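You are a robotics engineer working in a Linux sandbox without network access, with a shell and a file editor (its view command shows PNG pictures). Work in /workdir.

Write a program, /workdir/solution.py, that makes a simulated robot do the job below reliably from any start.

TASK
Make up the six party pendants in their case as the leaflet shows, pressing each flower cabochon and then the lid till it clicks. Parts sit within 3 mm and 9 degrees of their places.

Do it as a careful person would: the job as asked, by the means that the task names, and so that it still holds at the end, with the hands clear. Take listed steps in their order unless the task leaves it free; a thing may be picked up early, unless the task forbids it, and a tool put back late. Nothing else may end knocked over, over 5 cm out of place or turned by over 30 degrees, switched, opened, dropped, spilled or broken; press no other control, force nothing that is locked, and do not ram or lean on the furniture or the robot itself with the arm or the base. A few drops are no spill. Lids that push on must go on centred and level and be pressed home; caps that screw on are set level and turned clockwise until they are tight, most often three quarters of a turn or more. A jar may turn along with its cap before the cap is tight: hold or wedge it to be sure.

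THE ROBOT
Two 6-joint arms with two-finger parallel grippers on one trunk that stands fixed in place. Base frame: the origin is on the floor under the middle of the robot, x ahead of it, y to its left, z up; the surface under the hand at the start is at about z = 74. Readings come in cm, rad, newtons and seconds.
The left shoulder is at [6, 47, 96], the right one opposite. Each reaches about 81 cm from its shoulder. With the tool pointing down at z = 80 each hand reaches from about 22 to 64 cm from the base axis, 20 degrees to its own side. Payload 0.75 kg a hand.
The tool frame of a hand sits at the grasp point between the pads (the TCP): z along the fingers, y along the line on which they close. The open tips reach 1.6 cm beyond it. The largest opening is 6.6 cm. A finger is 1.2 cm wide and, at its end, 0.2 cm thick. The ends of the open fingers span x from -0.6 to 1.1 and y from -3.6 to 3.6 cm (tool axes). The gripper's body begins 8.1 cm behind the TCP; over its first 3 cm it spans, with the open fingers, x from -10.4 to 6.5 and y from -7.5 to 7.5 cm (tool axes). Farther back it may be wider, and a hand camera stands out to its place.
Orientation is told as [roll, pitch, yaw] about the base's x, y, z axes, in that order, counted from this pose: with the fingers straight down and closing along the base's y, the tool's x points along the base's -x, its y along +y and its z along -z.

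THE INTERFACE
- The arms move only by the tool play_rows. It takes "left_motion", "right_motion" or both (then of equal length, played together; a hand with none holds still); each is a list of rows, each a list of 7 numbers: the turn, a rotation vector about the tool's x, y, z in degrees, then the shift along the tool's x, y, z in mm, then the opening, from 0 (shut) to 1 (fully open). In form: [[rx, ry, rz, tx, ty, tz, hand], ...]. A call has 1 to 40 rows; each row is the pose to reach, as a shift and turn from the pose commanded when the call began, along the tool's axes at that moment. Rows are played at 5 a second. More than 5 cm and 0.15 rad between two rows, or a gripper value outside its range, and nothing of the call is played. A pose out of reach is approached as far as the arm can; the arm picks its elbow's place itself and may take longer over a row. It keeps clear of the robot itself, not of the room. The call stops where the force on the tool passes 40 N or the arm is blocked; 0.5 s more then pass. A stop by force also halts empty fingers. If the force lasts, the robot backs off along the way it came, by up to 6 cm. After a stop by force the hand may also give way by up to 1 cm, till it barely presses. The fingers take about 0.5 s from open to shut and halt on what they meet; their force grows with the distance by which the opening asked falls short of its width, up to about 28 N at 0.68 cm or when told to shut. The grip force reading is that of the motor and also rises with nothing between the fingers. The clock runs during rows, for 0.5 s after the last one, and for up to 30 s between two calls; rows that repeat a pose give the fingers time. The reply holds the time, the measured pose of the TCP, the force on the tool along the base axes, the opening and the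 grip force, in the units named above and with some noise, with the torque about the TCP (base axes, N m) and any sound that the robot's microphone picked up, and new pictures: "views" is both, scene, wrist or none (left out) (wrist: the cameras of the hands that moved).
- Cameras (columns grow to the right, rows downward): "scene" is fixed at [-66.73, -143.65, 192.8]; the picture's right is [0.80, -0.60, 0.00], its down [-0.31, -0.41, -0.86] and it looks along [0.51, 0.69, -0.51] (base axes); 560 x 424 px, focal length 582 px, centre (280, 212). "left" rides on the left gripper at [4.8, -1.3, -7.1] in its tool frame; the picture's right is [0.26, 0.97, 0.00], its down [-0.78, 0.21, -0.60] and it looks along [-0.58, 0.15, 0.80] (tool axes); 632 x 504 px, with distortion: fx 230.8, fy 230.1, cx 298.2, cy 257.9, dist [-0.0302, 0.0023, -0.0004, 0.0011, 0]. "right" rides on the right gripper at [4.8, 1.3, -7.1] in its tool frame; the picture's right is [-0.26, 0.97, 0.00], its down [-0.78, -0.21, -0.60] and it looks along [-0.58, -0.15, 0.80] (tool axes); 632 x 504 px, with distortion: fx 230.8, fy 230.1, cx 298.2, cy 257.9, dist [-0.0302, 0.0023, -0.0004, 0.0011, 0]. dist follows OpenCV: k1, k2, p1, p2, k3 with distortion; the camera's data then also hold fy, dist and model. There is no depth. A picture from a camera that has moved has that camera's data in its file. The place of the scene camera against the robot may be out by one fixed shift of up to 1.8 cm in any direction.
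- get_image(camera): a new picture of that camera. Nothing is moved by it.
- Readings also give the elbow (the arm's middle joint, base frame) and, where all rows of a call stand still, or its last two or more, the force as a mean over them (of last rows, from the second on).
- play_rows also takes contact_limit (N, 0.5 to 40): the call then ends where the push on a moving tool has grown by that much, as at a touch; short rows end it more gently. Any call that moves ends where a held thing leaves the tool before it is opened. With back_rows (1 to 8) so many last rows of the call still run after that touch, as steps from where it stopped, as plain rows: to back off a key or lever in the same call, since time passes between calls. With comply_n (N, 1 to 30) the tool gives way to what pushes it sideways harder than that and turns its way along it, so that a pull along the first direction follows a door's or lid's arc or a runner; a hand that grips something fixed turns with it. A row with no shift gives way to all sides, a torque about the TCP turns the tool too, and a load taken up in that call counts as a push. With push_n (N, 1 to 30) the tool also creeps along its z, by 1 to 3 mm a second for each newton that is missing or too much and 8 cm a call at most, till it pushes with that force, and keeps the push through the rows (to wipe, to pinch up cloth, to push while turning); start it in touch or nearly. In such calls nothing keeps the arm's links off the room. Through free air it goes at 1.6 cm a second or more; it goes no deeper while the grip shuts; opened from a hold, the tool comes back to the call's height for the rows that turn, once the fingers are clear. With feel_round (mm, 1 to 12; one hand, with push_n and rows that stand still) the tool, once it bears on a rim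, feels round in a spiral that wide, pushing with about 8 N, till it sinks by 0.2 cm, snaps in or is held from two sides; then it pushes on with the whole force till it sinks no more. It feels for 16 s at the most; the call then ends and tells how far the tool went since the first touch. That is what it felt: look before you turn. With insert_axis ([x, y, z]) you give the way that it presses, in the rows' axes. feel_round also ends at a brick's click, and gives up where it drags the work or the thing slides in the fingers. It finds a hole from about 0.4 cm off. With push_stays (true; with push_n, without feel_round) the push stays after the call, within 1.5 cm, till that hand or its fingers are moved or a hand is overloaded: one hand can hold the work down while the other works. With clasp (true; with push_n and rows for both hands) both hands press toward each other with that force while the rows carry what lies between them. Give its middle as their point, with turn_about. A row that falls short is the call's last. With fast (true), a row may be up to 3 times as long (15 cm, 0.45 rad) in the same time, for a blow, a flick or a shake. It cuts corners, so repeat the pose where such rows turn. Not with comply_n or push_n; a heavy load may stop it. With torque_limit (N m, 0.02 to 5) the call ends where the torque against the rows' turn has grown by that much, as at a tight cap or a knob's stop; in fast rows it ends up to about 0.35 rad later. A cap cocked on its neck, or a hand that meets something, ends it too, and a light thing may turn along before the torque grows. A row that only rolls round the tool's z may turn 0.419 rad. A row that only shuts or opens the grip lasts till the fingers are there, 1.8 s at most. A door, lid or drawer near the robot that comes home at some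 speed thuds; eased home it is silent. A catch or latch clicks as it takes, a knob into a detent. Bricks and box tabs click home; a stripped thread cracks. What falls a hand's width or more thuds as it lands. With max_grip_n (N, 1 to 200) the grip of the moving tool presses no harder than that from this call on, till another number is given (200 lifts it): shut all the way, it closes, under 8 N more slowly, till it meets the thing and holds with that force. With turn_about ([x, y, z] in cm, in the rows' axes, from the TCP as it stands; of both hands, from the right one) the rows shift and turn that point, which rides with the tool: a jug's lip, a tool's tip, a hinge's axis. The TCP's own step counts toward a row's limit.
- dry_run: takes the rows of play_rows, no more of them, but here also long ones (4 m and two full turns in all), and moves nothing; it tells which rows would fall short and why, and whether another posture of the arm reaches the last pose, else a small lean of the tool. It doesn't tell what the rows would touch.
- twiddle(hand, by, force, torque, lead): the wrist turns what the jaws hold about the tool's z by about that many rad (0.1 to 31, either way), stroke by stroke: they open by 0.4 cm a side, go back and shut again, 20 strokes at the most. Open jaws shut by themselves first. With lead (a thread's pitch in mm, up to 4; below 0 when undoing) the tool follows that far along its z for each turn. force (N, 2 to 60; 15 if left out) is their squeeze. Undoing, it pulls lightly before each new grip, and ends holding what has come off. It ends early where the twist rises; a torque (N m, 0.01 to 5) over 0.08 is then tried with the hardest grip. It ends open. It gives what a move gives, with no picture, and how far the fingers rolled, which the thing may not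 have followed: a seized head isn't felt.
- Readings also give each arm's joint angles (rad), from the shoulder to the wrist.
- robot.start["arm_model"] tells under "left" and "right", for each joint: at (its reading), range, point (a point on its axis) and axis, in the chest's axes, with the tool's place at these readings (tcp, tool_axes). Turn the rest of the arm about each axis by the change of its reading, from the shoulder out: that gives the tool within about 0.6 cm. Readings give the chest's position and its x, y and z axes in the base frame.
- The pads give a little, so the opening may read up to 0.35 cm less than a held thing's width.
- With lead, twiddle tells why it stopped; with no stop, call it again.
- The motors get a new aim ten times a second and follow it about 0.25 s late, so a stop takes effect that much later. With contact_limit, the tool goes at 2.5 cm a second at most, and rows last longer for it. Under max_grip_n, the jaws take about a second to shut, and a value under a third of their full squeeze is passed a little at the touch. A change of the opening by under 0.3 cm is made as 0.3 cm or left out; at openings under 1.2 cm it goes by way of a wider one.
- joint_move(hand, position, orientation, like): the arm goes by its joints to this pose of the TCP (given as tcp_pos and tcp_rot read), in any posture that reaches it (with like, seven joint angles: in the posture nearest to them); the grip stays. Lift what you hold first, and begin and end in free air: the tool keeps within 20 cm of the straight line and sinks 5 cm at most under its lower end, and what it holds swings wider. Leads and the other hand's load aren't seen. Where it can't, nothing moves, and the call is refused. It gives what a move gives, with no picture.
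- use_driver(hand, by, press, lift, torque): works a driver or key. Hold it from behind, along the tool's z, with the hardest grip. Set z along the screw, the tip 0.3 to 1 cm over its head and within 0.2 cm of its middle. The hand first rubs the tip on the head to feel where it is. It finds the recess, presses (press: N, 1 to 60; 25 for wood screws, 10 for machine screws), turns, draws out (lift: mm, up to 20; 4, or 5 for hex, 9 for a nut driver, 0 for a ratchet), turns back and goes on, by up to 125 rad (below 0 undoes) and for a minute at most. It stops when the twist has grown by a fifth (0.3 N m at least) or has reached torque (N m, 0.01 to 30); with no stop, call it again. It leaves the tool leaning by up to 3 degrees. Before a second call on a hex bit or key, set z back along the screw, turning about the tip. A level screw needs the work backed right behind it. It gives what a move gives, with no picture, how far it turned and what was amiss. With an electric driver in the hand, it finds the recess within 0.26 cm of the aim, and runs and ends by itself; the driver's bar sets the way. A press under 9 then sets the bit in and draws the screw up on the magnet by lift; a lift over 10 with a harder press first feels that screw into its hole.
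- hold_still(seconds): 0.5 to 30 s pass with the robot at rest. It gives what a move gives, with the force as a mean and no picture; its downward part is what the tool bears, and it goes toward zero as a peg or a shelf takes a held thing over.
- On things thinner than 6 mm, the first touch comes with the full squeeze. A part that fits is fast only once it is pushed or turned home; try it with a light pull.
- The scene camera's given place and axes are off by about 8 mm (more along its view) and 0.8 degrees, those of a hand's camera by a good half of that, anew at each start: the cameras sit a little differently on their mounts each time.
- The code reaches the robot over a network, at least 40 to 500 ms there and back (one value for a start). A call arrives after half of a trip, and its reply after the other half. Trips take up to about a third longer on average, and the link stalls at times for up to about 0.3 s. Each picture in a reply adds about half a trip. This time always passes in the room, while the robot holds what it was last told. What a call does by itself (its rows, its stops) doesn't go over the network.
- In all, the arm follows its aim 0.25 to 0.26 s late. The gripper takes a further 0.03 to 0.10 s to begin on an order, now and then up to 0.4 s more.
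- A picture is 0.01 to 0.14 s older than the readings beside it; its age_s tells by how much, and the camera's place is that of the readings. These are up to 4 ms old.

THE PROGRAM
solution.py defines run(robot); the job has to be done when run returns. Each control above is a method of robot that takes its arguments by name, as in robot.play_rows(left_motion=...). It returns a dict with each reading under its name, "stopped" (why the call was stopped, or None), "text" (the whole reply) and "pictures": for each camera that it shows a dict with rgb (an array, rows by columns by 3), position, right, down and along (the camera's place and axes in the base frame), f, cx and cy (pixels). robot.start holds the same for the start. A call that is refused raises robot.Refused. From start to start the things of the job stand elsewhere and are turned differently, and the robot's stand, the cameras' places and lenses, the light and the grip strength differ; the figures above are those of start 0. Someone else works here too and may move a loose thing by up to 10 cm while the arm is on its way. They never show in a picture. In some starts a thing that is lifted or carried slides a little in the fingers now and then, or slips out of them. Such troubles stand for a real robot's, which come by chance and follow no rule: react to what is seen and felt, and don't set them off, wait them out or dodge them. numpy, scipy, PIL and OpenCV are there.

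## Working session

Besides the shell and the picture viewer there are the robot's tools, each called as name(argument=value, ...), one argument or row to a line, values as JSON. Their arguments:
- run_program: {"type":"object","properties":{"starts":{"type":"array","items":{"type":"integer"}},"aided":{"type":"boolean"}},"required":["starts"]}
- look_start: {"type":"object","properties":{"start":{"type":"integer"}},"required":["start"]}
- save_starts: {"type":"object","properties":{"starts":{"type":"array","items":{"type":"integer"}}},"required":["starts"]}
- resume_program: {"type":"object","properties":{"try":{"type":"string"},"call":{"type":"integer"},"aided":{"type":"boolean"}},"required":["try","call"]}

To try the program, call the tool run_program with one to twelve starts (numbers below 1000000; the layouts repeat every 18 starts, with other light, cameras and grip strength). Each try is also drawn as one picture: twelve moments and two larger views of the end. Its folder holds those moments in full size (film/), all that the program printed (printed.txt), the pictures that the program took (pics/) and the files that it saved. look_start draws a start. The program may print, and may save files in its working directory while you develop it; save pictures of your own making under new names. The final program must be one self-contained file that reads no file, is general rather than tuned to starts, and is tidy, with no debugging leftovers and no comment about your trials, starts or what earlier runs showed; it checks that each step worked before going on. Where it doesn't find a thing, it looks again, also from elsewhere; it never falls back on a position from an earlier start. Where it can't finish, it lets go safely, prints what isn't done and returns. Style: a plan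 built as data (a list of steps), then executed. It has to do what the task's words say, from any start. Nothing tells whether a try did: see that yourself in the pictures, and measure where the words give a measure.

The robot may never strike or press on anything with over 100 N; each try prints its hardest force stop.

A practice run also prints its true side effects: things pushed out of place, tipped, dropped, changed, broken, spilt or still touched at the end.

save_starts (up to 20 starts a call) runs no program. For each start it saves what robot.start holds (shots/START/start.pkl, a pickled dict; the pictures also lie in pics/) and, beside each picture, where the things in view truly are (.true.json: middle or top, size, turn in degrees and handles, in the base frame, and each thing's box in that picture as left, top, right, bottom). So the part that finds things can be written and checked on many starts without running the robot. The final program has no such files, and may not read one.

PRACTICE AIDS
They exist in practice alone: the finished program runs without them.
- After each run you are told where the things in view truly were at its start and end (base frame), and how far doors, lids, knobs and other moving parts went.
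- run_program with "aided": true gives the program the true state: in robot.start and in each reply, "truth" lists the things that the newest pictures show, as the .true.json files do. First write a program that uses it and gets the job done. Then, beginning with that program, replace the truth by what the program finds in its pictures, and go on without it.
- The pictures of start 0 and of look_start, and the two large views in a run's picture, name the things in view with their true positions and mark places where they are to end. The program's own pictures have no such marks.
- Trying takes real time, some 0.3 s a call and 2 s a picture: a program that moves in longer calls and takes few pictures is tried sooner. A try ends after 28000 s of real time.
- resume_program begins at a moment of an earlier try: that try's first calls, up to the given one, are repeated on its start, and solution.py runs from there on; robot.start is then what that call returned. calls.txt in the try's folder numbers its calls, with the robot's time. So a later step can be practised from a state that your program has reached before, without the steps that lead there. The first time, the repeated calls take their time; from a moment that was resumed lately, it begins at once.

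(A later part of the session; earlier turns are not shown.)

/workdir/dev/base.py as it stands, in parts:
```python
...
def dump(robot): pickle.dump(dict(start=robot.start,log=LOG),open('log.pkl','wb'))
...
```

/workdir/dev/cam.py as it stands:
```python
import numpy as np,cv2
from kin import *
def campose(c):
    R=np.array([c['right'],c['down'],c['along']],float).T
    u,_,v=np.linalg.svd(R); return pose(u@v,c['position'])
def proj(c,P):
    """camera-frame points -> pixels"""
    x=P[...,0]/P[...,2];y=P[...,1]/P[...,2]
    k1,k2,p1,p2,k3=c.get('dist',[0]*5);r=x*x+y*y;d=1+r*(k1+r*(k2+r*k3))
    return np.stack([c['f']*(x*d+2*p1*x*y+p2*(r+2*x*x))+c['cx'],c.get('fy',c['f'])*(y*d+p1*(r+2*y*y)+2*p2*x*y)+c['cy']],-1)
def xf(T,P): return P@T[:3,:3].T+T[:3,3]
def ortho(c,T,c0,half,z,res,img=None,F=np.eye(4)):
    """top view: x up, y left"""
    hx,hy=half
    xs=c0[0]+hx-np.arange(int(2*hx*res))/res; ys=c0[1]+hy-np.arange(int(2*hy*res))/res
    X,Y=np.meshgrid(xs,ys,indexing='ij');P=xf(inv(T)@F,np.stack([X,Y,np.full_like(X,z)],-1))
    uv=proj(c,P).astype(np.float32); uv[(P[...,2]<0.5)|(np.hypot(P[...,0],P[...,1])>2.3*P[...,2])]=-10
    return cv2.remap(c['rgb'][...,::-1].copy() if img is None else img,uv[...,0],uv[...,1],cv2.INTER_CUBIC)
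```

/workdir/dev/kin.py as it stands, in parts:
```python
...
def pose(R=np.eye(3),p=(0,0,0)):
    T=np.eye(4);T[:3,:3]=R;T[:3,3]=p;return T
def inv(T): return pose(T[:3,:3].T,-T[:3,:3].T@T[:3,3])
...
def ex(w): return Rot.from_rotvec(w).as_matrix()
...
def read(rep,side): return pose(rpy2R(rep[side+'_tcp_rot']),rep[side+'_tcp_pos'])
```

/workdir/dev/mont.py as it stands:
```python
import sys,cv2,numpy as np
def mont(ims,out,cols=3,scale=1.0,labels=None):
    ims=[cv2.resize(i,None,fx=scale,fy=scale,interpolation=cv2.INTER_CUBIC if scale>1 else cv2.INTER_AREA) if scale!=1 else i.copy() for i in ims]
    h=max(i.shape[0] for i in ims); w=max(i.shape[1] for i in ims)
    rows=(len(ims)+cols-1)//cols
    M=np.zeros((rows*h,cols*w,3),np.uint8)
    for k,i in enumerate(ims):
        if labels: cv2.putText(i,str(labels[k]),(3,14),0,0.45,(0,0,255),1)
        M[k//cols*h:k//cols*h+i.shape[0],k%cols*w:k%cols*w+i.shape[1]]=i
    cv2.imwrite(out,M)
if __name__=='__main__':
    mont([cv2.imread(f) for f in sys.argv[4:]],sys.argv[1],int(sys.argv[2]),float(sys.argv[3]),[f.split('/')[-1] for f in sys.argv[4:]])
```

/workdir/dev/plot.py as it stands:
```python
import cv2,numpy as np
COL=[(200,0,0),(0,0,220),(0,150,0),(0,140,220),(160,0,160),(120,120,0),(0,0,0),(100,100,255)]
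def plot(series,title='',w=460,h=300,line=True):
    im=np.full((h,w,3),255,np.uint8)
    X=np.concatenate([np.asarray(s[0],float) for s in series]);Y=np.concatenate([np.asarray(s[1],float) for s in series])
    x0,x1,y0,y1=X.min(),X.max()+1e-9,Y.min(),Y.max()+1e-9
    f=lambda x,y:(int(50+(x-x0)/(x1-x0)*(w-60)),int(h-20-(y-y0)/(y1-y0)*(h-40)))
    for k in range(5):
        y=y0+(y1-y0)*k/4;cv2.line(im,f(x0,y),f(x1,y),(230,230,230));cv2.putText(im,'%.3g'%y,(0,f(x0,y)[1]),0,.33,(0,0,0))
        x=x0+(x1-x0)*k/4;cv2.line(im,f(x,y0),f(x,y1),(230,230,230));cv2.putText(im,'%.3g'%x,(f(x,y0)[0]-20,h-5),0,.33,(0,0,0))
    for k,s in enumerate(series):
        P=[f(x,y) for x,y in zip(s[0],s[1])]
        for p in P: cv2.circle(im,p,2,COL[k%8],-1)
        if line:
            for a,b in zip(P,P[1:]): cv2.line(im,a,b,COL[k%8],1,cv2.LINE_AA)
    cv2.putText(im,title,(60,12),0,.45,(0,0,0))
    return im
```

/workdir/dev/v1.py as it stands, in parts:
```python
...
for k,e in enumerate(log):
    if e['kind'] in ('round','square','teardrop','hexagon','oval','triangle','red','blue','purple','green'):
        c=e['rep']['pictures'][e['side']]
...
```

View /workdir/pics/a.png

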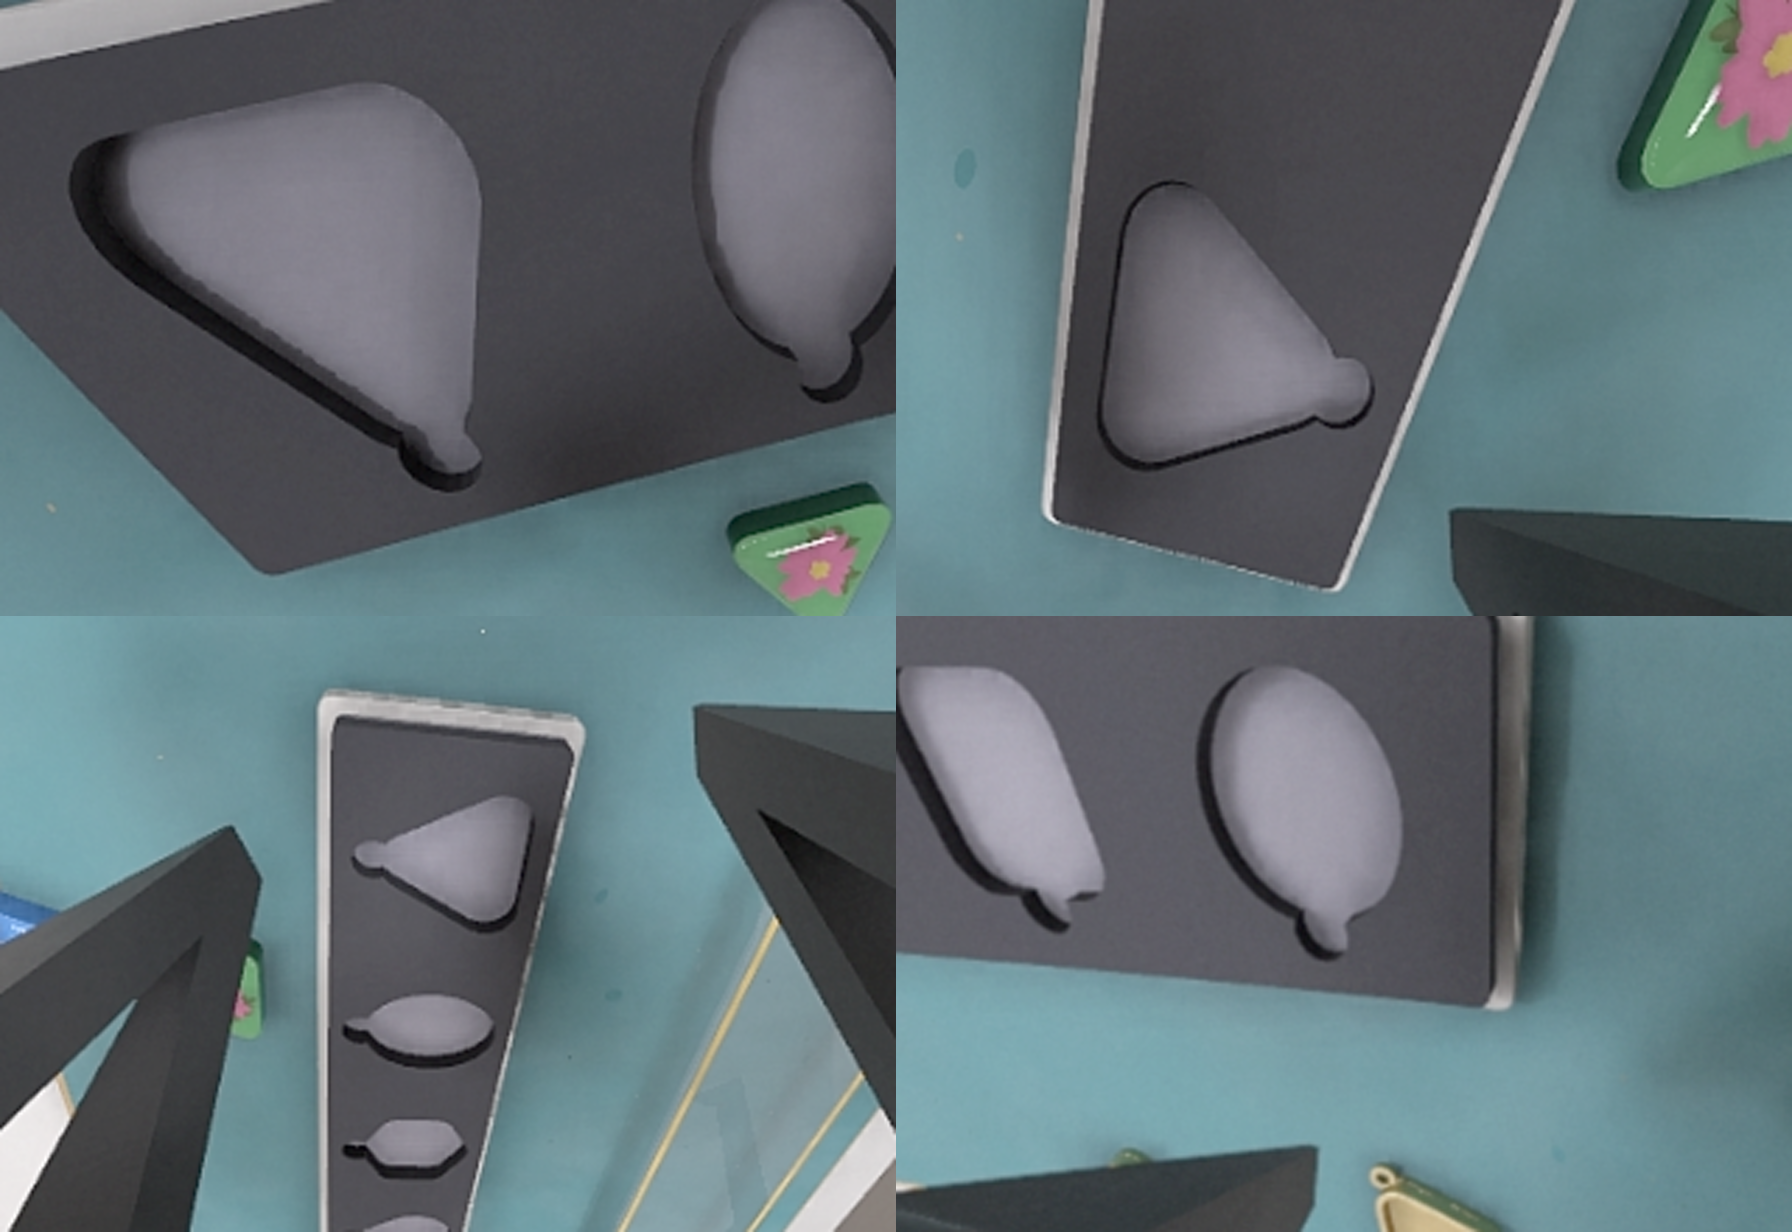

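```bash
cd /workdir; cat > dev/geo.py <<'EOF'
import numpy as np,cv2
from cam import *
SHAPES=['round','square','teardrop','hexagon','oval','triangle']
COLOURS=['red','yellow','blue','pink','purple','green']
def support(name,G,a):
    """outline points with outward normal angle a (x toward the loop)"""
    n=np.stack([np.cos(a),np.sin(a)],-1)
    if name=='oval':
        ab=np.array([G['ov_a'],G['ov_b']]);v=n*ab;return ab*v/np.linalg.norm(v,axis=-1,keepdims=True)
    if name=='round': C=np.array([[0,0,G['ro_r']]])
    if name=='square': h=G['sq_h']-G['sq_r'];C=np.array([[i*h,j*h,G['sq_r']] for i in(1,-1) for j in(1,-1)])
    if name=='teardrop': C=np.array([[-G['td_l']+G['td_r'],0,G['td_r']],[G['td_l']-G['td_t'],0,G['td_t']]])
    if name=='hexagon': R=(G['hx_h']-G['hx_r'])/np.cos(np.pi/6);C=np.array([[R*np.cos(k*np.pi/3),R*np.sin(k*np.pi/3),G['hx_r']] for k in range(6)])
    if name=='triangle': r=G['tr_r'];C=np.array([[G['tr_l']-r,0,r],[-G['tr_l']+r,G['tr_w']-r,r],[-G['tr_l']+r,-G['tr_w']+r,r]])
    k=np.argmax(n@C[:,:2].T+C[:,2],-1);return C[k,:2]+n*C[k,2:]
def resample(P,N,n):
    P=np.vstack([P,P[:1]]);N=np.vstack([N,N[:1]]);s=np.r_[0,np.cumsum(np.linalg.norm(np.diff(P,axis=0),axis=1))]
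    t=(np.arange(n)+.5)*s[-1]/n;f=lambda A:np.stack([np.interp(t,s,A[:,i]) for i in(0,1)],-1)
    N=f(N);return f(P),N/np.linalg.norm(N,axis=1,keepdims=True)
ANG=(np.arange(360)+.5)*np.pi/180
NRM=np.stack([np.cos(ANG),np.sin(ANG)],-1)
def outline(name,G,off,n): return resample(support(name,G,ANG)+NRM*off,NRM,n)
def rect(hx,hy,r,n): return resample(np.sign(NRM)*[hx-r,hy-r]+NRM*r,NRM,n)
def tip(name,G): return support(name,G,np.zeros(1))[0,0]
def up(P,z): return np.c_[P,np.broadcast_to(z,len(P))]
G0=dict(ro_r=1.35,sq_h=1.25,sq_r=.4,td_l=1.5,td_r=1.2,td_t=.25,hx_h=1.3,hx_r=.3,ov_a=1.5,ov_b=1.1,tr_l=1.4,tr_w=1.55,tr_r=.42,
 rec=.35,notch_r=.47,notch_x=.5,ins_x=2.65,ins_y=17.2,ins_z=1.35,flo_z=.95,base_z=.7,base_x=2.95,base_y=17.5,base_b=0.,brd_x=14.9,brd_y=33.9,brd_c=-3.5,
 **{f'y{k}':14-5.6*k for k in range(6)},**{f'x{k}':-.3 for k in range(6)})
def case_model(G,eye,board=True):
    """points, outward (dark->bright) normals, channel"""
    Ps=[];Ns=[];Ch=[];V=[]
    def add(P,N,z,ch,vis=True):
        Ps.append(up(P,z));Ns.append(up(N,0));Ch.append(np.full(len(P),ch));V.append(np.broadcast_to(vis,len(P)))
    facing=lambda P,N:((eye[:2]-P)*N).sum(1)>0
    for k,s in enumerate(SHAPES):
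        c=np.array([G[f'x{k}'],G[f'y{k}']]);P,N=outline(s,G,G['rec'],48)
        nx=tip(s,G)+G['notch_x']
        a=np.linspace(-1.3,1.3,7);Nn=np.stack([np.cos(a),np.sin(a)],-1)
        vis=np.r_[~((P[:,0]>0)&(abs(P[:,1])<.6)),np.ones(7,bool)]
        P=np.vstack([P,Nn*G['notch_r']+[nx,0]])+c;N=-np.vstack([N,Nn])
        add(P,N,np.where(facing(P,N),G['flo_z'],G['ins_z']),0,vis)
    P,N=rect(G['ins_x'],G['ins_y'],.2,200);add(P,N,np.where(facing(P,N),G['base_z'],G['ins_z']),0)
    if board:
        P,N=rect(G['brd_x'],G['brd_y'],.01,300);add(P+[G['brd_c'],0],-N,0,1)
    return np.vstack(Ps),np.vstack(Ns),np.concatenate(Ch),np.concatenate(V)
def feats(c):
    f=cv2.GaussianBlur(c['rgb'].astype(np.float32),(0,0),.6)
    return [f.mean(2),(f[...,1]+f[...,2]-2*f[...,0])*.5]
def edge_geom(c,T,P,N):
    Q=xf(T,P);uv=proj(c,Q);t=np.cross([0,0,1.],N)
    d=proj(c,xf(T,P+t*.01))-uv;n=np.stack([d[:,1],-d[:,0]],-1);n/=np.linalg.norm(n,axis=1,keepdims=True)+1e-12
    n*=np.sign(((proj(c,xf(T,P+N*.01))-uv)*n).sum(1))[:,None]
    h,w=c['rgb'].shape[:2]
    ok=(Q[:,2]>1)&(np.hypot(Q[:,0],Q[:,1])<2.2*Q[:,2])&(uv[:,0]>3)&(uv[:,0]<w-4)&(uv[:,1]>3)&(uv[:,1]<h-4)
    return uv,n,ok
def samp(F,uv): return cv2.remap(F,uv[...,0].astype(np.float32),uv[...,1].astype(np.float32),cv2.INTER_LINEAR,borderMode=cv2.BORDER_REPLICATE)
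def search(F,uv,n,ch,R):
    d=np.arange(-R-1,R+1.1,.5);t=n[:,::-1]*[1,-1];prof=np.zeros((len(uv),len(d)))
    for k,f in enumerate(F):
        m=ch==k
        if m.any(): prof[m]=sum(samp(f,uv[m,None]+n[m,None]*d[:,None]+o*t[m,None]) for o in(-1,0,1))/3
    g=prof[:,2:]-prof[:,:-2];d=d[1:-1]
    pk=np.zeros_like(g);pk[:,1:-1]=np.where((g[:,1:-1]>=g[:,2:])&(g[:,1:-1]>g[:,:-2]),g[:,1:-1],0)
    k=np.clip(np.argmax(np.minimum(pk,12)*np.exp(-.5*(d/R)**2)+.02*pk,1),1,len(d)-2);i=np.arange(len(k))
    a,b,cc=g[i,k-1],g[i,k],g[i,k+1]
    return d[k]+.25*np.clip((a-cc)/np.minimum(a-2*b+cc,-1e-6),-1,1),pk[i,k]
def step(T,x): return pose(ex(x[3:]),x[:3])@T
def fit_cam(c,F,T,G,free,radii=(8,6,4,3,2,2)):
    for R in radii:
        P,N,ch,vis=case_model(G,inv(T)[:3,3]);uv,n,ok=edge_geom(c,T,P,N);ok&=vis
        ok[ok]&=samp(free,uv[ok][:,None])[:,0]>.5
        idx=np.flatnonzero(ok);d,s=search(F,uv[idx],n[idx],ch[idx],R);good=s>3
        tot=len(idx);idx=idx[good];m=uv[idx]+n[idx]*d[good,None];n=n[idx];P=P[idx]
        for it in range(3):
            r=lambda T:((proj(c,xf(T,P))-m)*n).sum(1);r0=r(T)
            J=np.stack([(r(step(T,e*1e-5))-r0)/1e-5 for e in np.eye(6)],1);w=1/(1+(r0/(R*.25))**2)
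            H=J.T@(J*w[:,None]);T=step(T,-np.linalg.solve(H+np.diag([1,1,1,100,100,100]),J.T@(w*r0)))
    return T,idx,m,n,r(T),tot,H
def coarse(c,F,T,G,free):
    g=[(cv2.Sobel(b,-1,1,0)/8,cv2.Sobel(b,-1,0,1)/8) for b in [cv2.GaussianBlur(f,(0,0),2) for f in F]]
    best=(-1,T)
    P,N,ch,vis=case_model(G,inv(T)[:3,3])
    for rz in (-.06,-.03,0,.03,.06):
      for tz in (-.8,0,.8):
        T1=step(T,[0,0,tz,0,0,rz]);uv,n,ok=edge_geom(c,T1,P,N);ok&=vis;ok[1::2]=False
        a=np.arange(-.14,.141,.014);Ws=np.stack(np.meshgrid(a,a,[0]),-1).reshape(-1,3)
        Q=np.einsum('wij,pj->wpi',ex(Ws),xf(T1,P[ok]));U=proj(c,Q);sc=0
        fr=samp(free,U)*(U[...,0]>0)*(U[...,0]<631)*(U[...,1]>0)*(U[...,1]<503)
        for k in(0,1):
            m=ch[ok]==k
            if m.any(): sc=sc+(np.clip(samp(g[k][0],U[:,m])*n[ok][m,0]+samp(g[k][1],U[:,m])*n[ok][m,1],-3,3)*fr[:,m]).sum(1)
        j=np.argmax(sc)
        if sc[j]>best[0]: best=(sc[j],step(T1,np.r_[0,0,0,Ws[j]]))
    return best[1]
def draw(c,T,P,vis=None,im=None,col=(0,0,255),s=2):
    if im is None: im=cv2.resize(c['rgb'][...,::-1],None,fx=s,fy=s,interpolation=cv2.INTER_CUBIC)
    Q=xf(T,P);uv=proj(c,Q);ok=(Q[:,2]>.5)&(np.hypot(Q[:,0],Q[:,1])<2.2*Q[:,2])
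    if vis is not None: ok&=vis
    for u in uv[ok]: cv2.circle(im,(int(((u[0]+.5)*s-.5)*16),int(((u[1]+.5)*s-.5)*16)),10,col,-1,cv2.LINE_AA,4)
    return im
EOF
cat > dev/f1.py <<'EOF'
import pickle,sys
sys.path.insert(0,'dev')
from geo import *
from mont import mont
np.set_printoptions(precision=3,suppress=True,linewidth=170)
views=[]
for run in ['005_start6','005_start2']:
  log=pickle.load(open(f'runs/{run}/log.pkl','rb'))['log']
  for side in ['left','right']:
    E=[e for e in log if e['side']==side and e['rep']['pictures'] and e['g']==1]
    st=np.percentile([e['rep']['pictures'][side]['rgb'].mean(2) for e in E],85,axis=0)
    free=(cv2.dilate((st<62).astype(np.uint8),np.ones((11,11)))==0).astype(np.float32)
    for e in E:
        c=e['rep']['pictures'][side];F=feats(c);T=inv(campose(c))@pose(p=[47,4,75.1])
        T=coarse(c,F,T,G0,free);T,idx,m,n,r,tot,H=fit_cam(c,F,T,G0,free)
        views.append(dict(run=run,side=side,e=e,c=c,T=T,free=free))
        print(run,side,e['kind'],tot,(abs(r)<1).sum(),end=' | ')
pickle.dump(views,open('dev/views.pkl','wb'))
V=views[0:8:2]
mont([draw(v['c'],v['T'],case_model(G0,inv(v['T'])[:3,3])[0],s=1.5) for v in [views[0],views[20],views[80],views[90]]],'pics/a.png',2)
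EOF
time python3 dev/f1.py | cut -c1-1500
```

```text
005_start6 left case 487 421 | 005_start6 left case 286 228 | 005_start6 left case 357 313 | 005_start6 left case 396 331 | 005_start6 left case 642 558 | 005_start6 left case 392 313 | 005_start6 left case 547 404 | 005_start6 left case 541 470 | 005_start6 left case 468 415 | 005_start6 left case 435 371 | 005_start6 left case 530 492 | 005_start6 left case 441 370 | 005_start6 left case 277 243 | 005_start6 left case 600 557 | 005_start6 left case 247 198 | 005_start6 left case 506 342 | 005_start6 left case 318 288 | 005_start6 left case 385 342 | 005_start6 left case 513 459 | 005_start6 left case 199 160 | 005_start6 left case 343 309 | 005_start6 left case 295 262 | 005_start6 left case 489 343 | 005_start6 left case 364 321 | 005_start6 left case 423 382 | 005_start6 left case 619 520 | 005_start6 left case 597 508 | 005_start6 left case 334 295 | 005_start6 left case 405 304 | 005_start6 left case 362 281 | 005_start6 left case 512 447 | 005_start6 left case 482 378 | 005_start6 left case 413 345 | 005_start6 left case 458 411 | 005_start6 left case 352 271 | 005_start6 left case 588 553 | 005_start6 left round 34 28 | 005_start6 left round 533 445 | 005_start6 left round 91 79 | 005_start6 left square 418 338 | 005_start6 left square 53 27 | 005_start6 left square 192 120 | 005_start6 left teardrop 84 44 | 005_start6 left teardrop 210 142 | 005_start6 left teardrop 452 363 | 005_start6 left hexagon 692 557 | 005_start6 left hexagon 123 116 | 005_start6 left hexagon 
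real	0m50.910s
user	0m50.348s
sys	0m3.074s
```

View /workdir/pics/a.png

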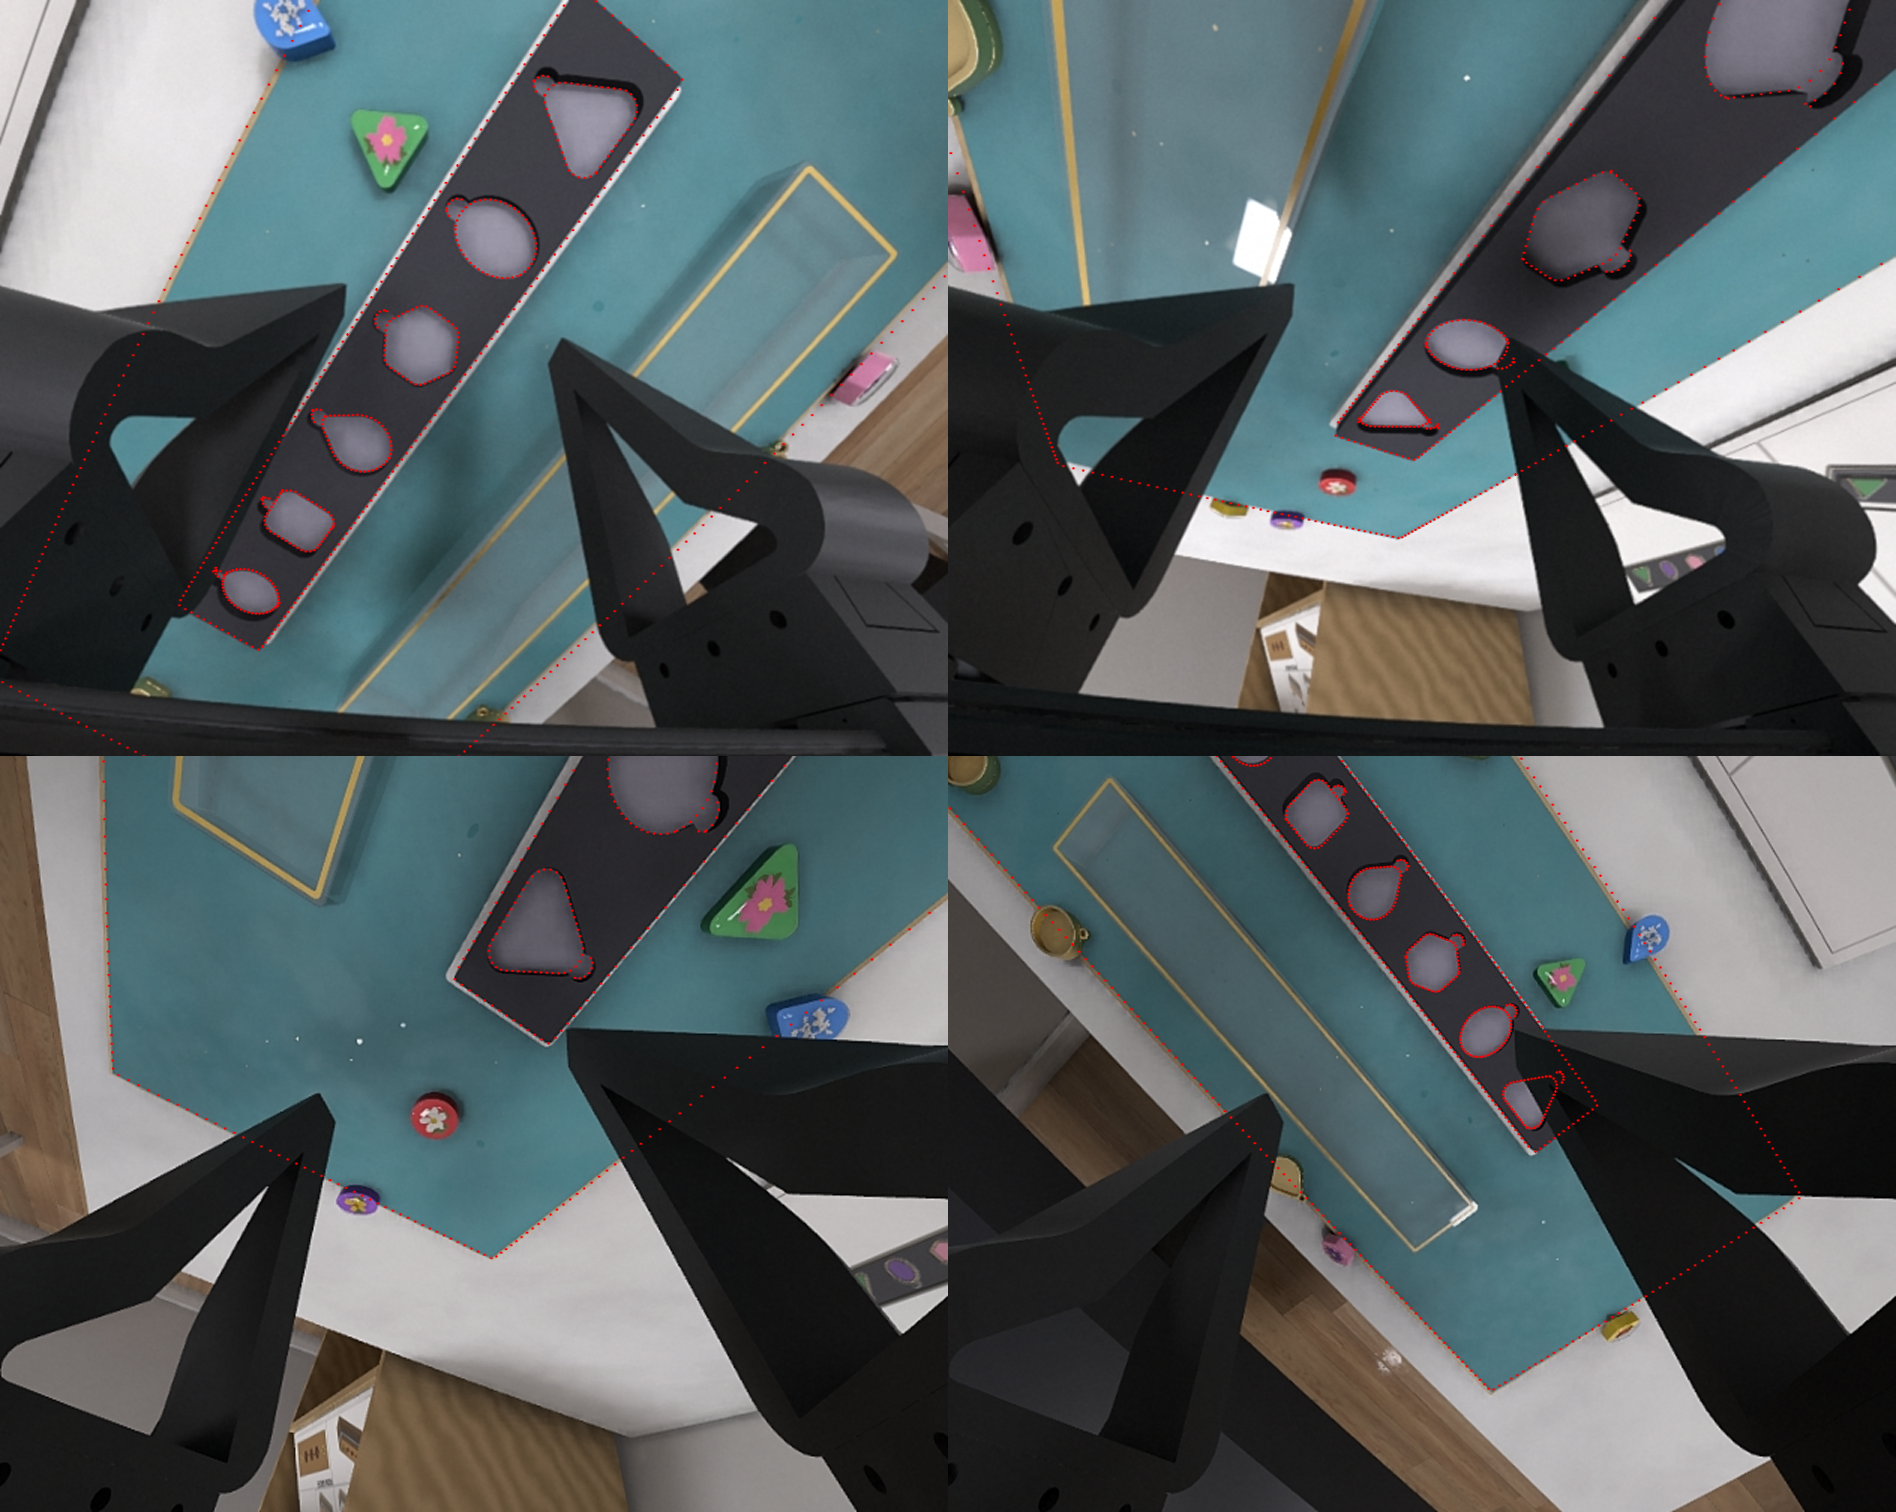

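```bash
cd /workdir; cat > dev/f2.py <<'EOF'
import pickle,sys
sys.path.insert(0,'dev')
from geo import *
np.set_printoptions(precision=3,suppress=True,linewidth=170)
views=pickle.load(open('dev/views.pkl','rb'))
G=dict(G0);G.update(d=.1,b0=0,b1=0)
keys=[k for k in G if k not in('ro_r','brd_x','brd_y','base_x','base_y','base_b')]
def fix(G): G=dict(G);G['brd_x']=15-G['d'];G['brd_y']=34-G['d'];return G
V=[v for v in views if v['e']['kind']=='case']
for it in range(4):
    A=np.zeros((len(keys),)*2);b=np.zeros(len(keys));rs=[]
    for v in V[it%2::2]:
        c=v['c'];T,idx,m,n,r,tot,H=fit_cam(c,feats(c),v['T'],fix(G),v['free'],(3,2,2));v['T']=T
        if (abs(r)<1).sum()<.6*tot: continue
        eye=inv(T)[:3,3]
        def res(G,T):
            P,N,ch,_=case_model(fix(G),eye);return ((proj(c,xf(T,P[idx]))-m)*n).sum(1)+np.where(ch[idx]==0,G['b0'],G['b1'])
        r=res(G,T);w=1/(1+(r/.3)**2);rs.append(np.median(abs(r)))
        Jc=np.stack([(res(G,step(T,e*1e-5))-r)/1e-5 for e in np.eye(6)],1)
        Jg=np.stack([(res({**G,k:G[k]+1e-4},T)-r)/1e-4 for k in keys],1);Jg[abs(Jg)>200]=0
        Hc=Jc.T@(Jc*w[:,None]);Hx=Jg.T@(Jc*w[:,None]);K=Hx@np.linalg.inv(Hc)
        A+=Jg.T@(Jg*w[:,None])-K@Hx.T;b+=Jg.T@(w*r)-K@(Jc.T@(w*r))
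    x=-np.linalg.solve(A+np.eye(len(keys))*1,b)
    for k,d in zip(keys,x): G[k]+=d
    print(np.median(rs),len(rs),{k:round(float(G[k]),3) for k in keys} if it>1 else '')
pickle.dump(fix(G),open('dev/G.pkl','wb'))
for v in views:
    c=v['c'];T,idx,m,n,r,tot,H=fit_cam(c,feats(c),v['T'],fix(G),v['free'],(3,2,2));v.update(T=T,H=H,inl=(abs(r)<1).sum(),tot=tot)
pickle.dump(views,open('dev/views.pkl','wb'))
EOF
time python3 dev/f2.py
```

```text
0.2863777202575327 72 
0.1968604509475082 72 
0.16250048841939707 72 {'sq_h': 1.254, 'sq_r': 0.445, 'td_l': 1.516, 'td_r': 1.178, 'td_t': 0.251, 'hx_h': 1.292, 'hx_r': 0.314, 'ov_a': 1.515, 'ov_b': 1.118, 'tr_l': 1.409, 'tr_w': 1.557, 'tr_r': 0.423, 'rec': 0.343, 'notch_r': 0.489, 'notch_x': 0.46, 'ins_x': 2.588, 'ins_y': 17.098, 'ins_z': 1.368, 'flo_z': 0.857, 'base_z': 0.649, 'brd_c': -3.506, 'y0': 13.964, 'y1': 8.375, 'y2': 2.787, 'y3': -2.799, 'y4': -8.379, 'y5': -13.959, 'x0': -0.29, 'x1': -0.293, 'x2': -0.29, 'x3': -0.292, 'x4': -0.292, 'x5': -0.295, 'd': 0.405, 'b0': -0.047, 'b1': 0.499}
0.16394449423542656 72 {'sq_h': 1.254, 'sq_r': 0.448, 'td_l': 1.517, 'td_r': 1.179, 'td_t': 0.253, 'hx_h': 1.293, 'hx_r': 0.304, 'ov_a': 1.516, 'ov_b': 1.121, 'tr_l': 1.409, 'tr_w': 1.559, 'tr_r': 0.425, 'rec': 0.342, 'notch_r': 0.489, 'notch_x': 0.458, 'ins_x': 2.585, 'ins_y': 17.089, 'ins_z': 1.381, 'flo_z': 0.868, 'base_z': 0.665, 'brd_c': -3.508, 'y0': 13.957, 'y1': 8.373, 'y2': 2.791, 'y3': -2.793, 'y4': -8.373, 'y5': -13.954, 'x0': -0.289, 'x1': -0.293, 'x2': -0.291, 'x3': -0.29, 'x4': -0.29, 'x5': -0.295, 'd': 0.42, 'b0': -0.037, 'b1': 0.432}
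real	0m29.732s
user	0m28.394s
sys	0m1.239s
```

```bash
cd /workdir; cat > dev/f3.py <<'EOF'
import pickle,sys
sys.path.insert(0,'dev')
from geo import *
from scipy.optimize import least_squares
np.set_printoptions(precision=3,suppress=True,linewidth=170)
views=pickle.load(open('dev/views.pkl','rb'))
def grav(side,q):
    # rough gravity torque per joint
    R1=Rz(q[0]);R2=R1@Ry(q[1]+BEND);e=SH[side]+R2[:,2]*L1;R3=R1@Ry(q[1]+q[2]);w=e+R3[:,2]*L2
    T,J=fk(side,q,True);ax=J[3:].T;pt=[SH[side],SH[side],e,w,w,w]
    M=[(1,.8,(SH[side]+e)/2+ (e-SH[side])*.2),(2,.85,e+(w-e)*.45),(5,.9,w+T[:3,2]*9+T[:3,0]*-1.)]
    return np.array([sum(m*np.cross(p-pt[j],[0,0,-.0981])@ax[j] for k,m,p in M if k>=j) for j in range(6)])
data={}
for run in ['005_start6','005_start2']:
  for side in ['left','right']:
    V=[v for v in views if v['run']==run and v['side']==side]
    Xs=[inv(read(v['e']['rep'],side))@campose(v['c']) for v in V]
    X=pose(Rot.from_matrix([x[:3,:3] for x in Xs]).mean().as_matrix(),np.mean([x[:3,3] for x in Xs],0))
    V=[v for v in V if v['inl']>.7*v['tot'] and v['inl']>200 and np.sqrt(np.trace(np.linalg.inv(v['H'])[3:,3:]))<.003]
    Q=np.array([ik(side,campose(v['c'])@inv(X)) for v in V]);W=[pose(p=[47,4,75.1])@inv(v['T']) for v in V]
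    data[run,side]=(Q,W,X,V)
    Gr=np.array([grav(side,q) for q in Q])
    E=np.array([ik(side,v['e']['C']) for v in V])-Q
    def res(x,mode):
        out=[]
        for q,w,g,e in zip(Q,W,Gr,E):
            dq=x[:6].copy()
            if mode>=1: dq+=x[12:18]*g
            if mode>=3: dq+=x[24:30]*(q-Q.mean(0))
            if mode>=4: dq+=x[30:36]*np.tanh(g/.05)
            C=fk(side,q+dq)@pose(ex(x[9:12]),x[6:9])@X
            if mode>=2: C=pose(p=SH[side])@pose(ex(x[21:24]),x[18:21])@pose(p=-SH[side])@C
            D=w@inv(X)@X;out.append(np.r_[C[:3,3]-w[:3,3],rv(C[:3,:3]@w[:3,:3].T)*15])
        return np.array(out)
    r=res(np.zeros(36),0);print(run,side,len(V),'raw',r.mean(0),r.std(0))
    for mode in range(5):
        s=least_squares(lambda x:np.r_[res(x,mode).ravel(),x*np.r_[np.ones(6),[.05]*3,[3]*3,np.ones(6),[.1]*3,[3]*3,np.ones(12)]*.3],np.zeros(36),loss='soft_l1',f_scale=.1)
        print(mode,res(s.x,mode).std(0),'off',s.x[:6],'X',s.x[6:12],*(['g',s.x[12:18]] if mode else []),*([s.x[18:]] if mode==4 else []))
pickle.dump({k:v[:3] for k,v in data.items()},open('dev/calib_data.pkl','wb'))
EOF
time python3 dev/f3.py
```

```text
005_start6 left 40 raw [-0.308 -0.668 -0.747  0.27  -0.561 -0.384] [0.317 0.343 0.193 0.183 0.212 0.149]
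0 [0.054 0.102 0.052 0.026 0.034 0.018] off [ 0.023  0.008 -0.01  -0.044  0.02   0.012] X [ 0.131 -0.178 -1.017 -0.    -0.017  0.001]
1 [0.056 0.101 0.048 0.023 0.035 0.016] off [ 0.023  0.014 -0.012 -0.044  0.019  0.012] X [ 0.134 -0.177 -1.097 -0.    -0.017  0.001] g [-0.    -0.001  0.001 -0.    -0.005 -0.034]
2 [0.054 0.049 0.035 0.019 0.034 0.011] off [ 0.013 -0.001  0.004 -0.048  0.017  0.006] X [ 0.139 -0.205 -0.984 -0.    -0.016  0.001] g [ 0.     0.     0.    -0.006 -0.006 -0.018]
3 [0.049 0.033 0.034 0.018 0.032 0.019] off [ 0.013  0.006 -0.001 -0.049  0.017  0.006] X [ 0.143 -0.2   -0.998 -0.    -0.017  0.001] g [ 0.    -0.001  0.001 -0.006 -0.008 -0.031]
4 [0.049 0.033 0.034 0.018 0.032 0.019] off [ 0.013  0.003 -0.001 -0.049  0.017  0.006] X [ 0.142 -0.199 -0.998 -0.    -0.017  0.001] g [-0.    -0.001  0.001 -0.012 -0.007 -0.024] [ 0.449  0.242 -0.004  0.004 -0.003  0.001 -0.007  0.002  0.     0.023 -0.001  0.     0.     0.003 -0.001  0.001 -0.    -0.   ]
005_start6 right 35 raw [-0.046  0.127  0.352 -0.336 -0.237  1.006] [0.498 0.396 0.154 0.116 0.181 0.054]
0 [0.123 0.064 0.097 0.03  0.131 0.021] off [-0.007 -0.004  0.016  0.014 -0.018  0.052] X [-0.547 -0.017  0.087 -0.003 -0.007  0.006]
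1 [0.12  0.066 0.088 0.032 0.13  0.02 ] off [-0.007 -0.004  0.005  0.014 -0.017  0.052] X [-0.545 -0.016  0.068 -0.003 -0.007  0.006] g [ 0.     0.     0.003  0.003 -0.014 -0.033]
2 [0.108 0.058 0.071 0.03  0.131 0.02 ] off [-0.005 -0.013  0.013  0.025 -0.013  0.05 ] X [-0.543 -0.005  0.046 -0.003 -0.007  0.006] g [ 0.     0.    -0.    -0.006 -0.012 -0.011]
3 [0.108 0.058 0.07  0.03  0.128 0.02 ] off [-0.004 -0.039  0.019  0.024 -0.006  0.051] X [-0.524 -0.006  0.057 -0.003 -0.006  0.006] g [ 0.     0.003 -0.003 -0.016 -0.02  -0.017]
4 [0.109 0.057 0.069 0.03  0.127 0.02 ] off [-0.004 -0.02   0.01   0.024 -0.005  0.051] X [-0.527 -0.005  0.053 -0.003 -0.006  0.006] g [-0.     0.003 -0.004 -0.003 -0.017 -0.017] [ 0.061 -0.208 -0.309 -0.011 -0.003 -0.    -0.004 -0.014 -0.001  0.022 -0.008  0.     0.    -0.02   0.01  -0.001 -0.001 -0.   ]
005_start2 left 39 raw [-0.092 -0.243 -0.339 -0.163  0.105  1.772] [0.606 0.476 0.155 0.272 0.308 0.083]
0 [0.11  0.061 0.074 0.025 0.115 0.018] off [ 0.003  0.005 -0.003 -0.008  0.002  0.116] X [ 0.527 -0.3   -0.544 -0.003 -0.003  0.012]
1 [0.107 0.058 0.073 0.026 0.113 0.015] off [ 0.004  0.009 -0.012 -0.008  0.002  0.117] X [ 0.526 -0.301 -0.598 -0.003 -0.003  0.012] g [-0.    -0.     0.003  0.008 -0.008 -0.073]
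2 [0.104 0.052 0.07  0.025 0.114 0.012] off [ 0.003  0.    -0.009 -0.012  0.009  0.117] X [ 0.528 -0.31  -0.691 -0.003 -0.003  0.012] g [ 0.     0.     0.001 -0.003 -0.009 -0.045]
3 [0.103 0.049 0.07  0.024 0.109 0.018] off [ 0.003 -0.004 -0.021 -0.012  0.014  0.117] X [ 0.549 -0.307 -0.715 -0.003 -0.002  0.012] g [-0.     0.001  0.002 -0.016 -0.026 -0.038]
4 [0.103 0.049 0.069 0.024 0.107 0.018] off [ 0.002 -0.002 -0.01  -0.012  0.014  0.117] X [ 0.55  -0.308 -0.715 -0.003 -0.002  0.012] g [ 0.     0.001  0.002  0.021 -0.026 -0.037] [-0.04   0.117 -0.387  0.004 -0.001  0.    -0.006 -0.004  0.001  0.028 -0.01   0.    -0.    -0.002 -0.01  -0.003 -0.    -0.   ]
005_start2 right 37 raw [-0.268  0.539 -0.175 -0.742 -0.691  0.395] [0.093 0.183 0.247 0.092 0.139 0.142]
0 [0.08  0.072 0.059 0.036 0.062 0.023] off [-0.026 -0.002  0.01   0.077 -0.007 -0.023] X [-0.138 -0.208 -0.399  0.    -0.008 -0.003]
1 [0.08  0.071 0.059 0.029 0.057 0.022] off [-0.026 -0.004  0.006  0.077 -0.006 -0.023] X [-0.135 -0.21  -0.411  0.    -0.007 -0.003] g [ 0.     0.     0.001  0.004 -0.013 -0.044]
2 [0.053 0.042 0.037 0.027 0.057 0.018] off [-0.019 -0.015 -0.004  0.071  0.011 -0.016] X [-0.116 -0.208 -0.402  0.001 -0.007 -0.002] g [ 0.     0.001 -0.002 -0.012 -0.013 -0.007]
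3 [0.05  0.041 0.037 0.027 0.058 0.019] off [-0.019 -0.015 -0.007  0.071  0.011 -0.016] X [-0.116 -0.208 -0.367  0.    -0.007 -0.002] g [ 0.     0.001 -0.002 -0.011 -0.011 -0.029]
4 [0.051 0.041 0.036 0.027 0.057 0.019] off [-0.019 -0.008 -0.004  0.071  0.011 -0.016] X [-0.117 -0.208 -0.368  0.    -0.007 -0.002] g [-0.     0.001 -0.002 -0.003 -0.01  -0.011] [-0.063 -0.375 -0.339 -0.006  0.012 -0.002 -0.005 -0.     0.001  0.01   0.002  0.     0.    -0.008 -0.004 -0.001 -0.    -0.001]
real	0m48.161s
user	0m51.414s
sys	0m0.130s
```

```bash
cd /workdir; cat > dev/f4.py <<'EOF'
import pickle,sys
sys.path.insert(0,'dev')
from geo import *
from plot import plot
from mont import mont
from scipy.optimize import least_squares
exec(open('dev/f3.py').read().split("views=pickle.load(open('dev/views.pkl','rb'))")[1].split('data={}')[0])
np.set_printoptions(precision=3,suppress=True,linewidth=170)
data=pickle.load(open('dev/calib_data.pkl','rb'))
ims=[]
for (run,side),(Q,W,X) in data.items():
    Gr=np.array([grav(side,q) for q in Q])
    def dq(x):
        B=pose(p=SH[side])@pose(ex(x[9:12]),x[6:9])@pose(p=-SH[side])
        return np.array([ik(side,B@w@inv(pose(ex(x[3:6]),x[:3])@X))-q for q,w in zip(Q,W)])
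    def res(x):
        d=dq(x);return ((d-d.mean(0))*[3,3,2,1,.2,1]).ravel()
    s=least_squares(lambda x:np.r_[res(x),x*np.r_[[.001]*3,[.1]*3,[.003]*3,[.5]*3]],np.zeros(12));d=dq(s.x)
    print(s.x,d.mean(0),d.std(0))
    for j,x in [(0,Q[:,0]),(1,Gr[:,1]),(2,Gr[:,2]),(3,Gr[:,3]),(4,Gr[:,4]),(5,Q[:,5])]: ims.append(plot([(x,d[:,j])],f'{run} {side} {j}',310,250,False))
mont(ims,'pics/a.png',6)
EOF
time python3 dev/f4.py
```

```text
[ 0.14  -0.16  -1.069 -0.001 -0.016  0.    -0.376 -0.19   0.048 -0.007 -0.005 -0.   ] [ 0.015 -0.005 -0.001 -0.045  0.016  0.006] [0.002 0.002 0.004 0.003 0.004 0.003]
[-0.503 -0.085 -0.009 -0.001 -0.007 -0.    -0.206  0.296  0.499  0.007  0.013  0.   ] [-0.003 -0.001  0.004  0.03  -0.004  0.057] [0.003 0.004 0.009 0.006 0.013 0.006]
[ 0.612 -0.247 -0.822 -0.005 -0.001  0.     0.13  -0.002  0.543  0.001 -0.002  0.   ] [ 0.005  0.005 -0.016 -0.007  0.014  0.13 ] [0.003 0.006 0.011 0.005 0.012 0.005]
[-0.034 -0.301 -0.468  0.003 -0.006 -0.     0.172  0.124  0.559  0.004 -0.013 -0.   ] [-0.025 -0.012 -0.01   0.07   0.011 -0.021] [0.002 0.002 0.004 0.003 0.006 0.003]
real	0m0.993s
user	0m1.136s
sys	0m0.056s
```

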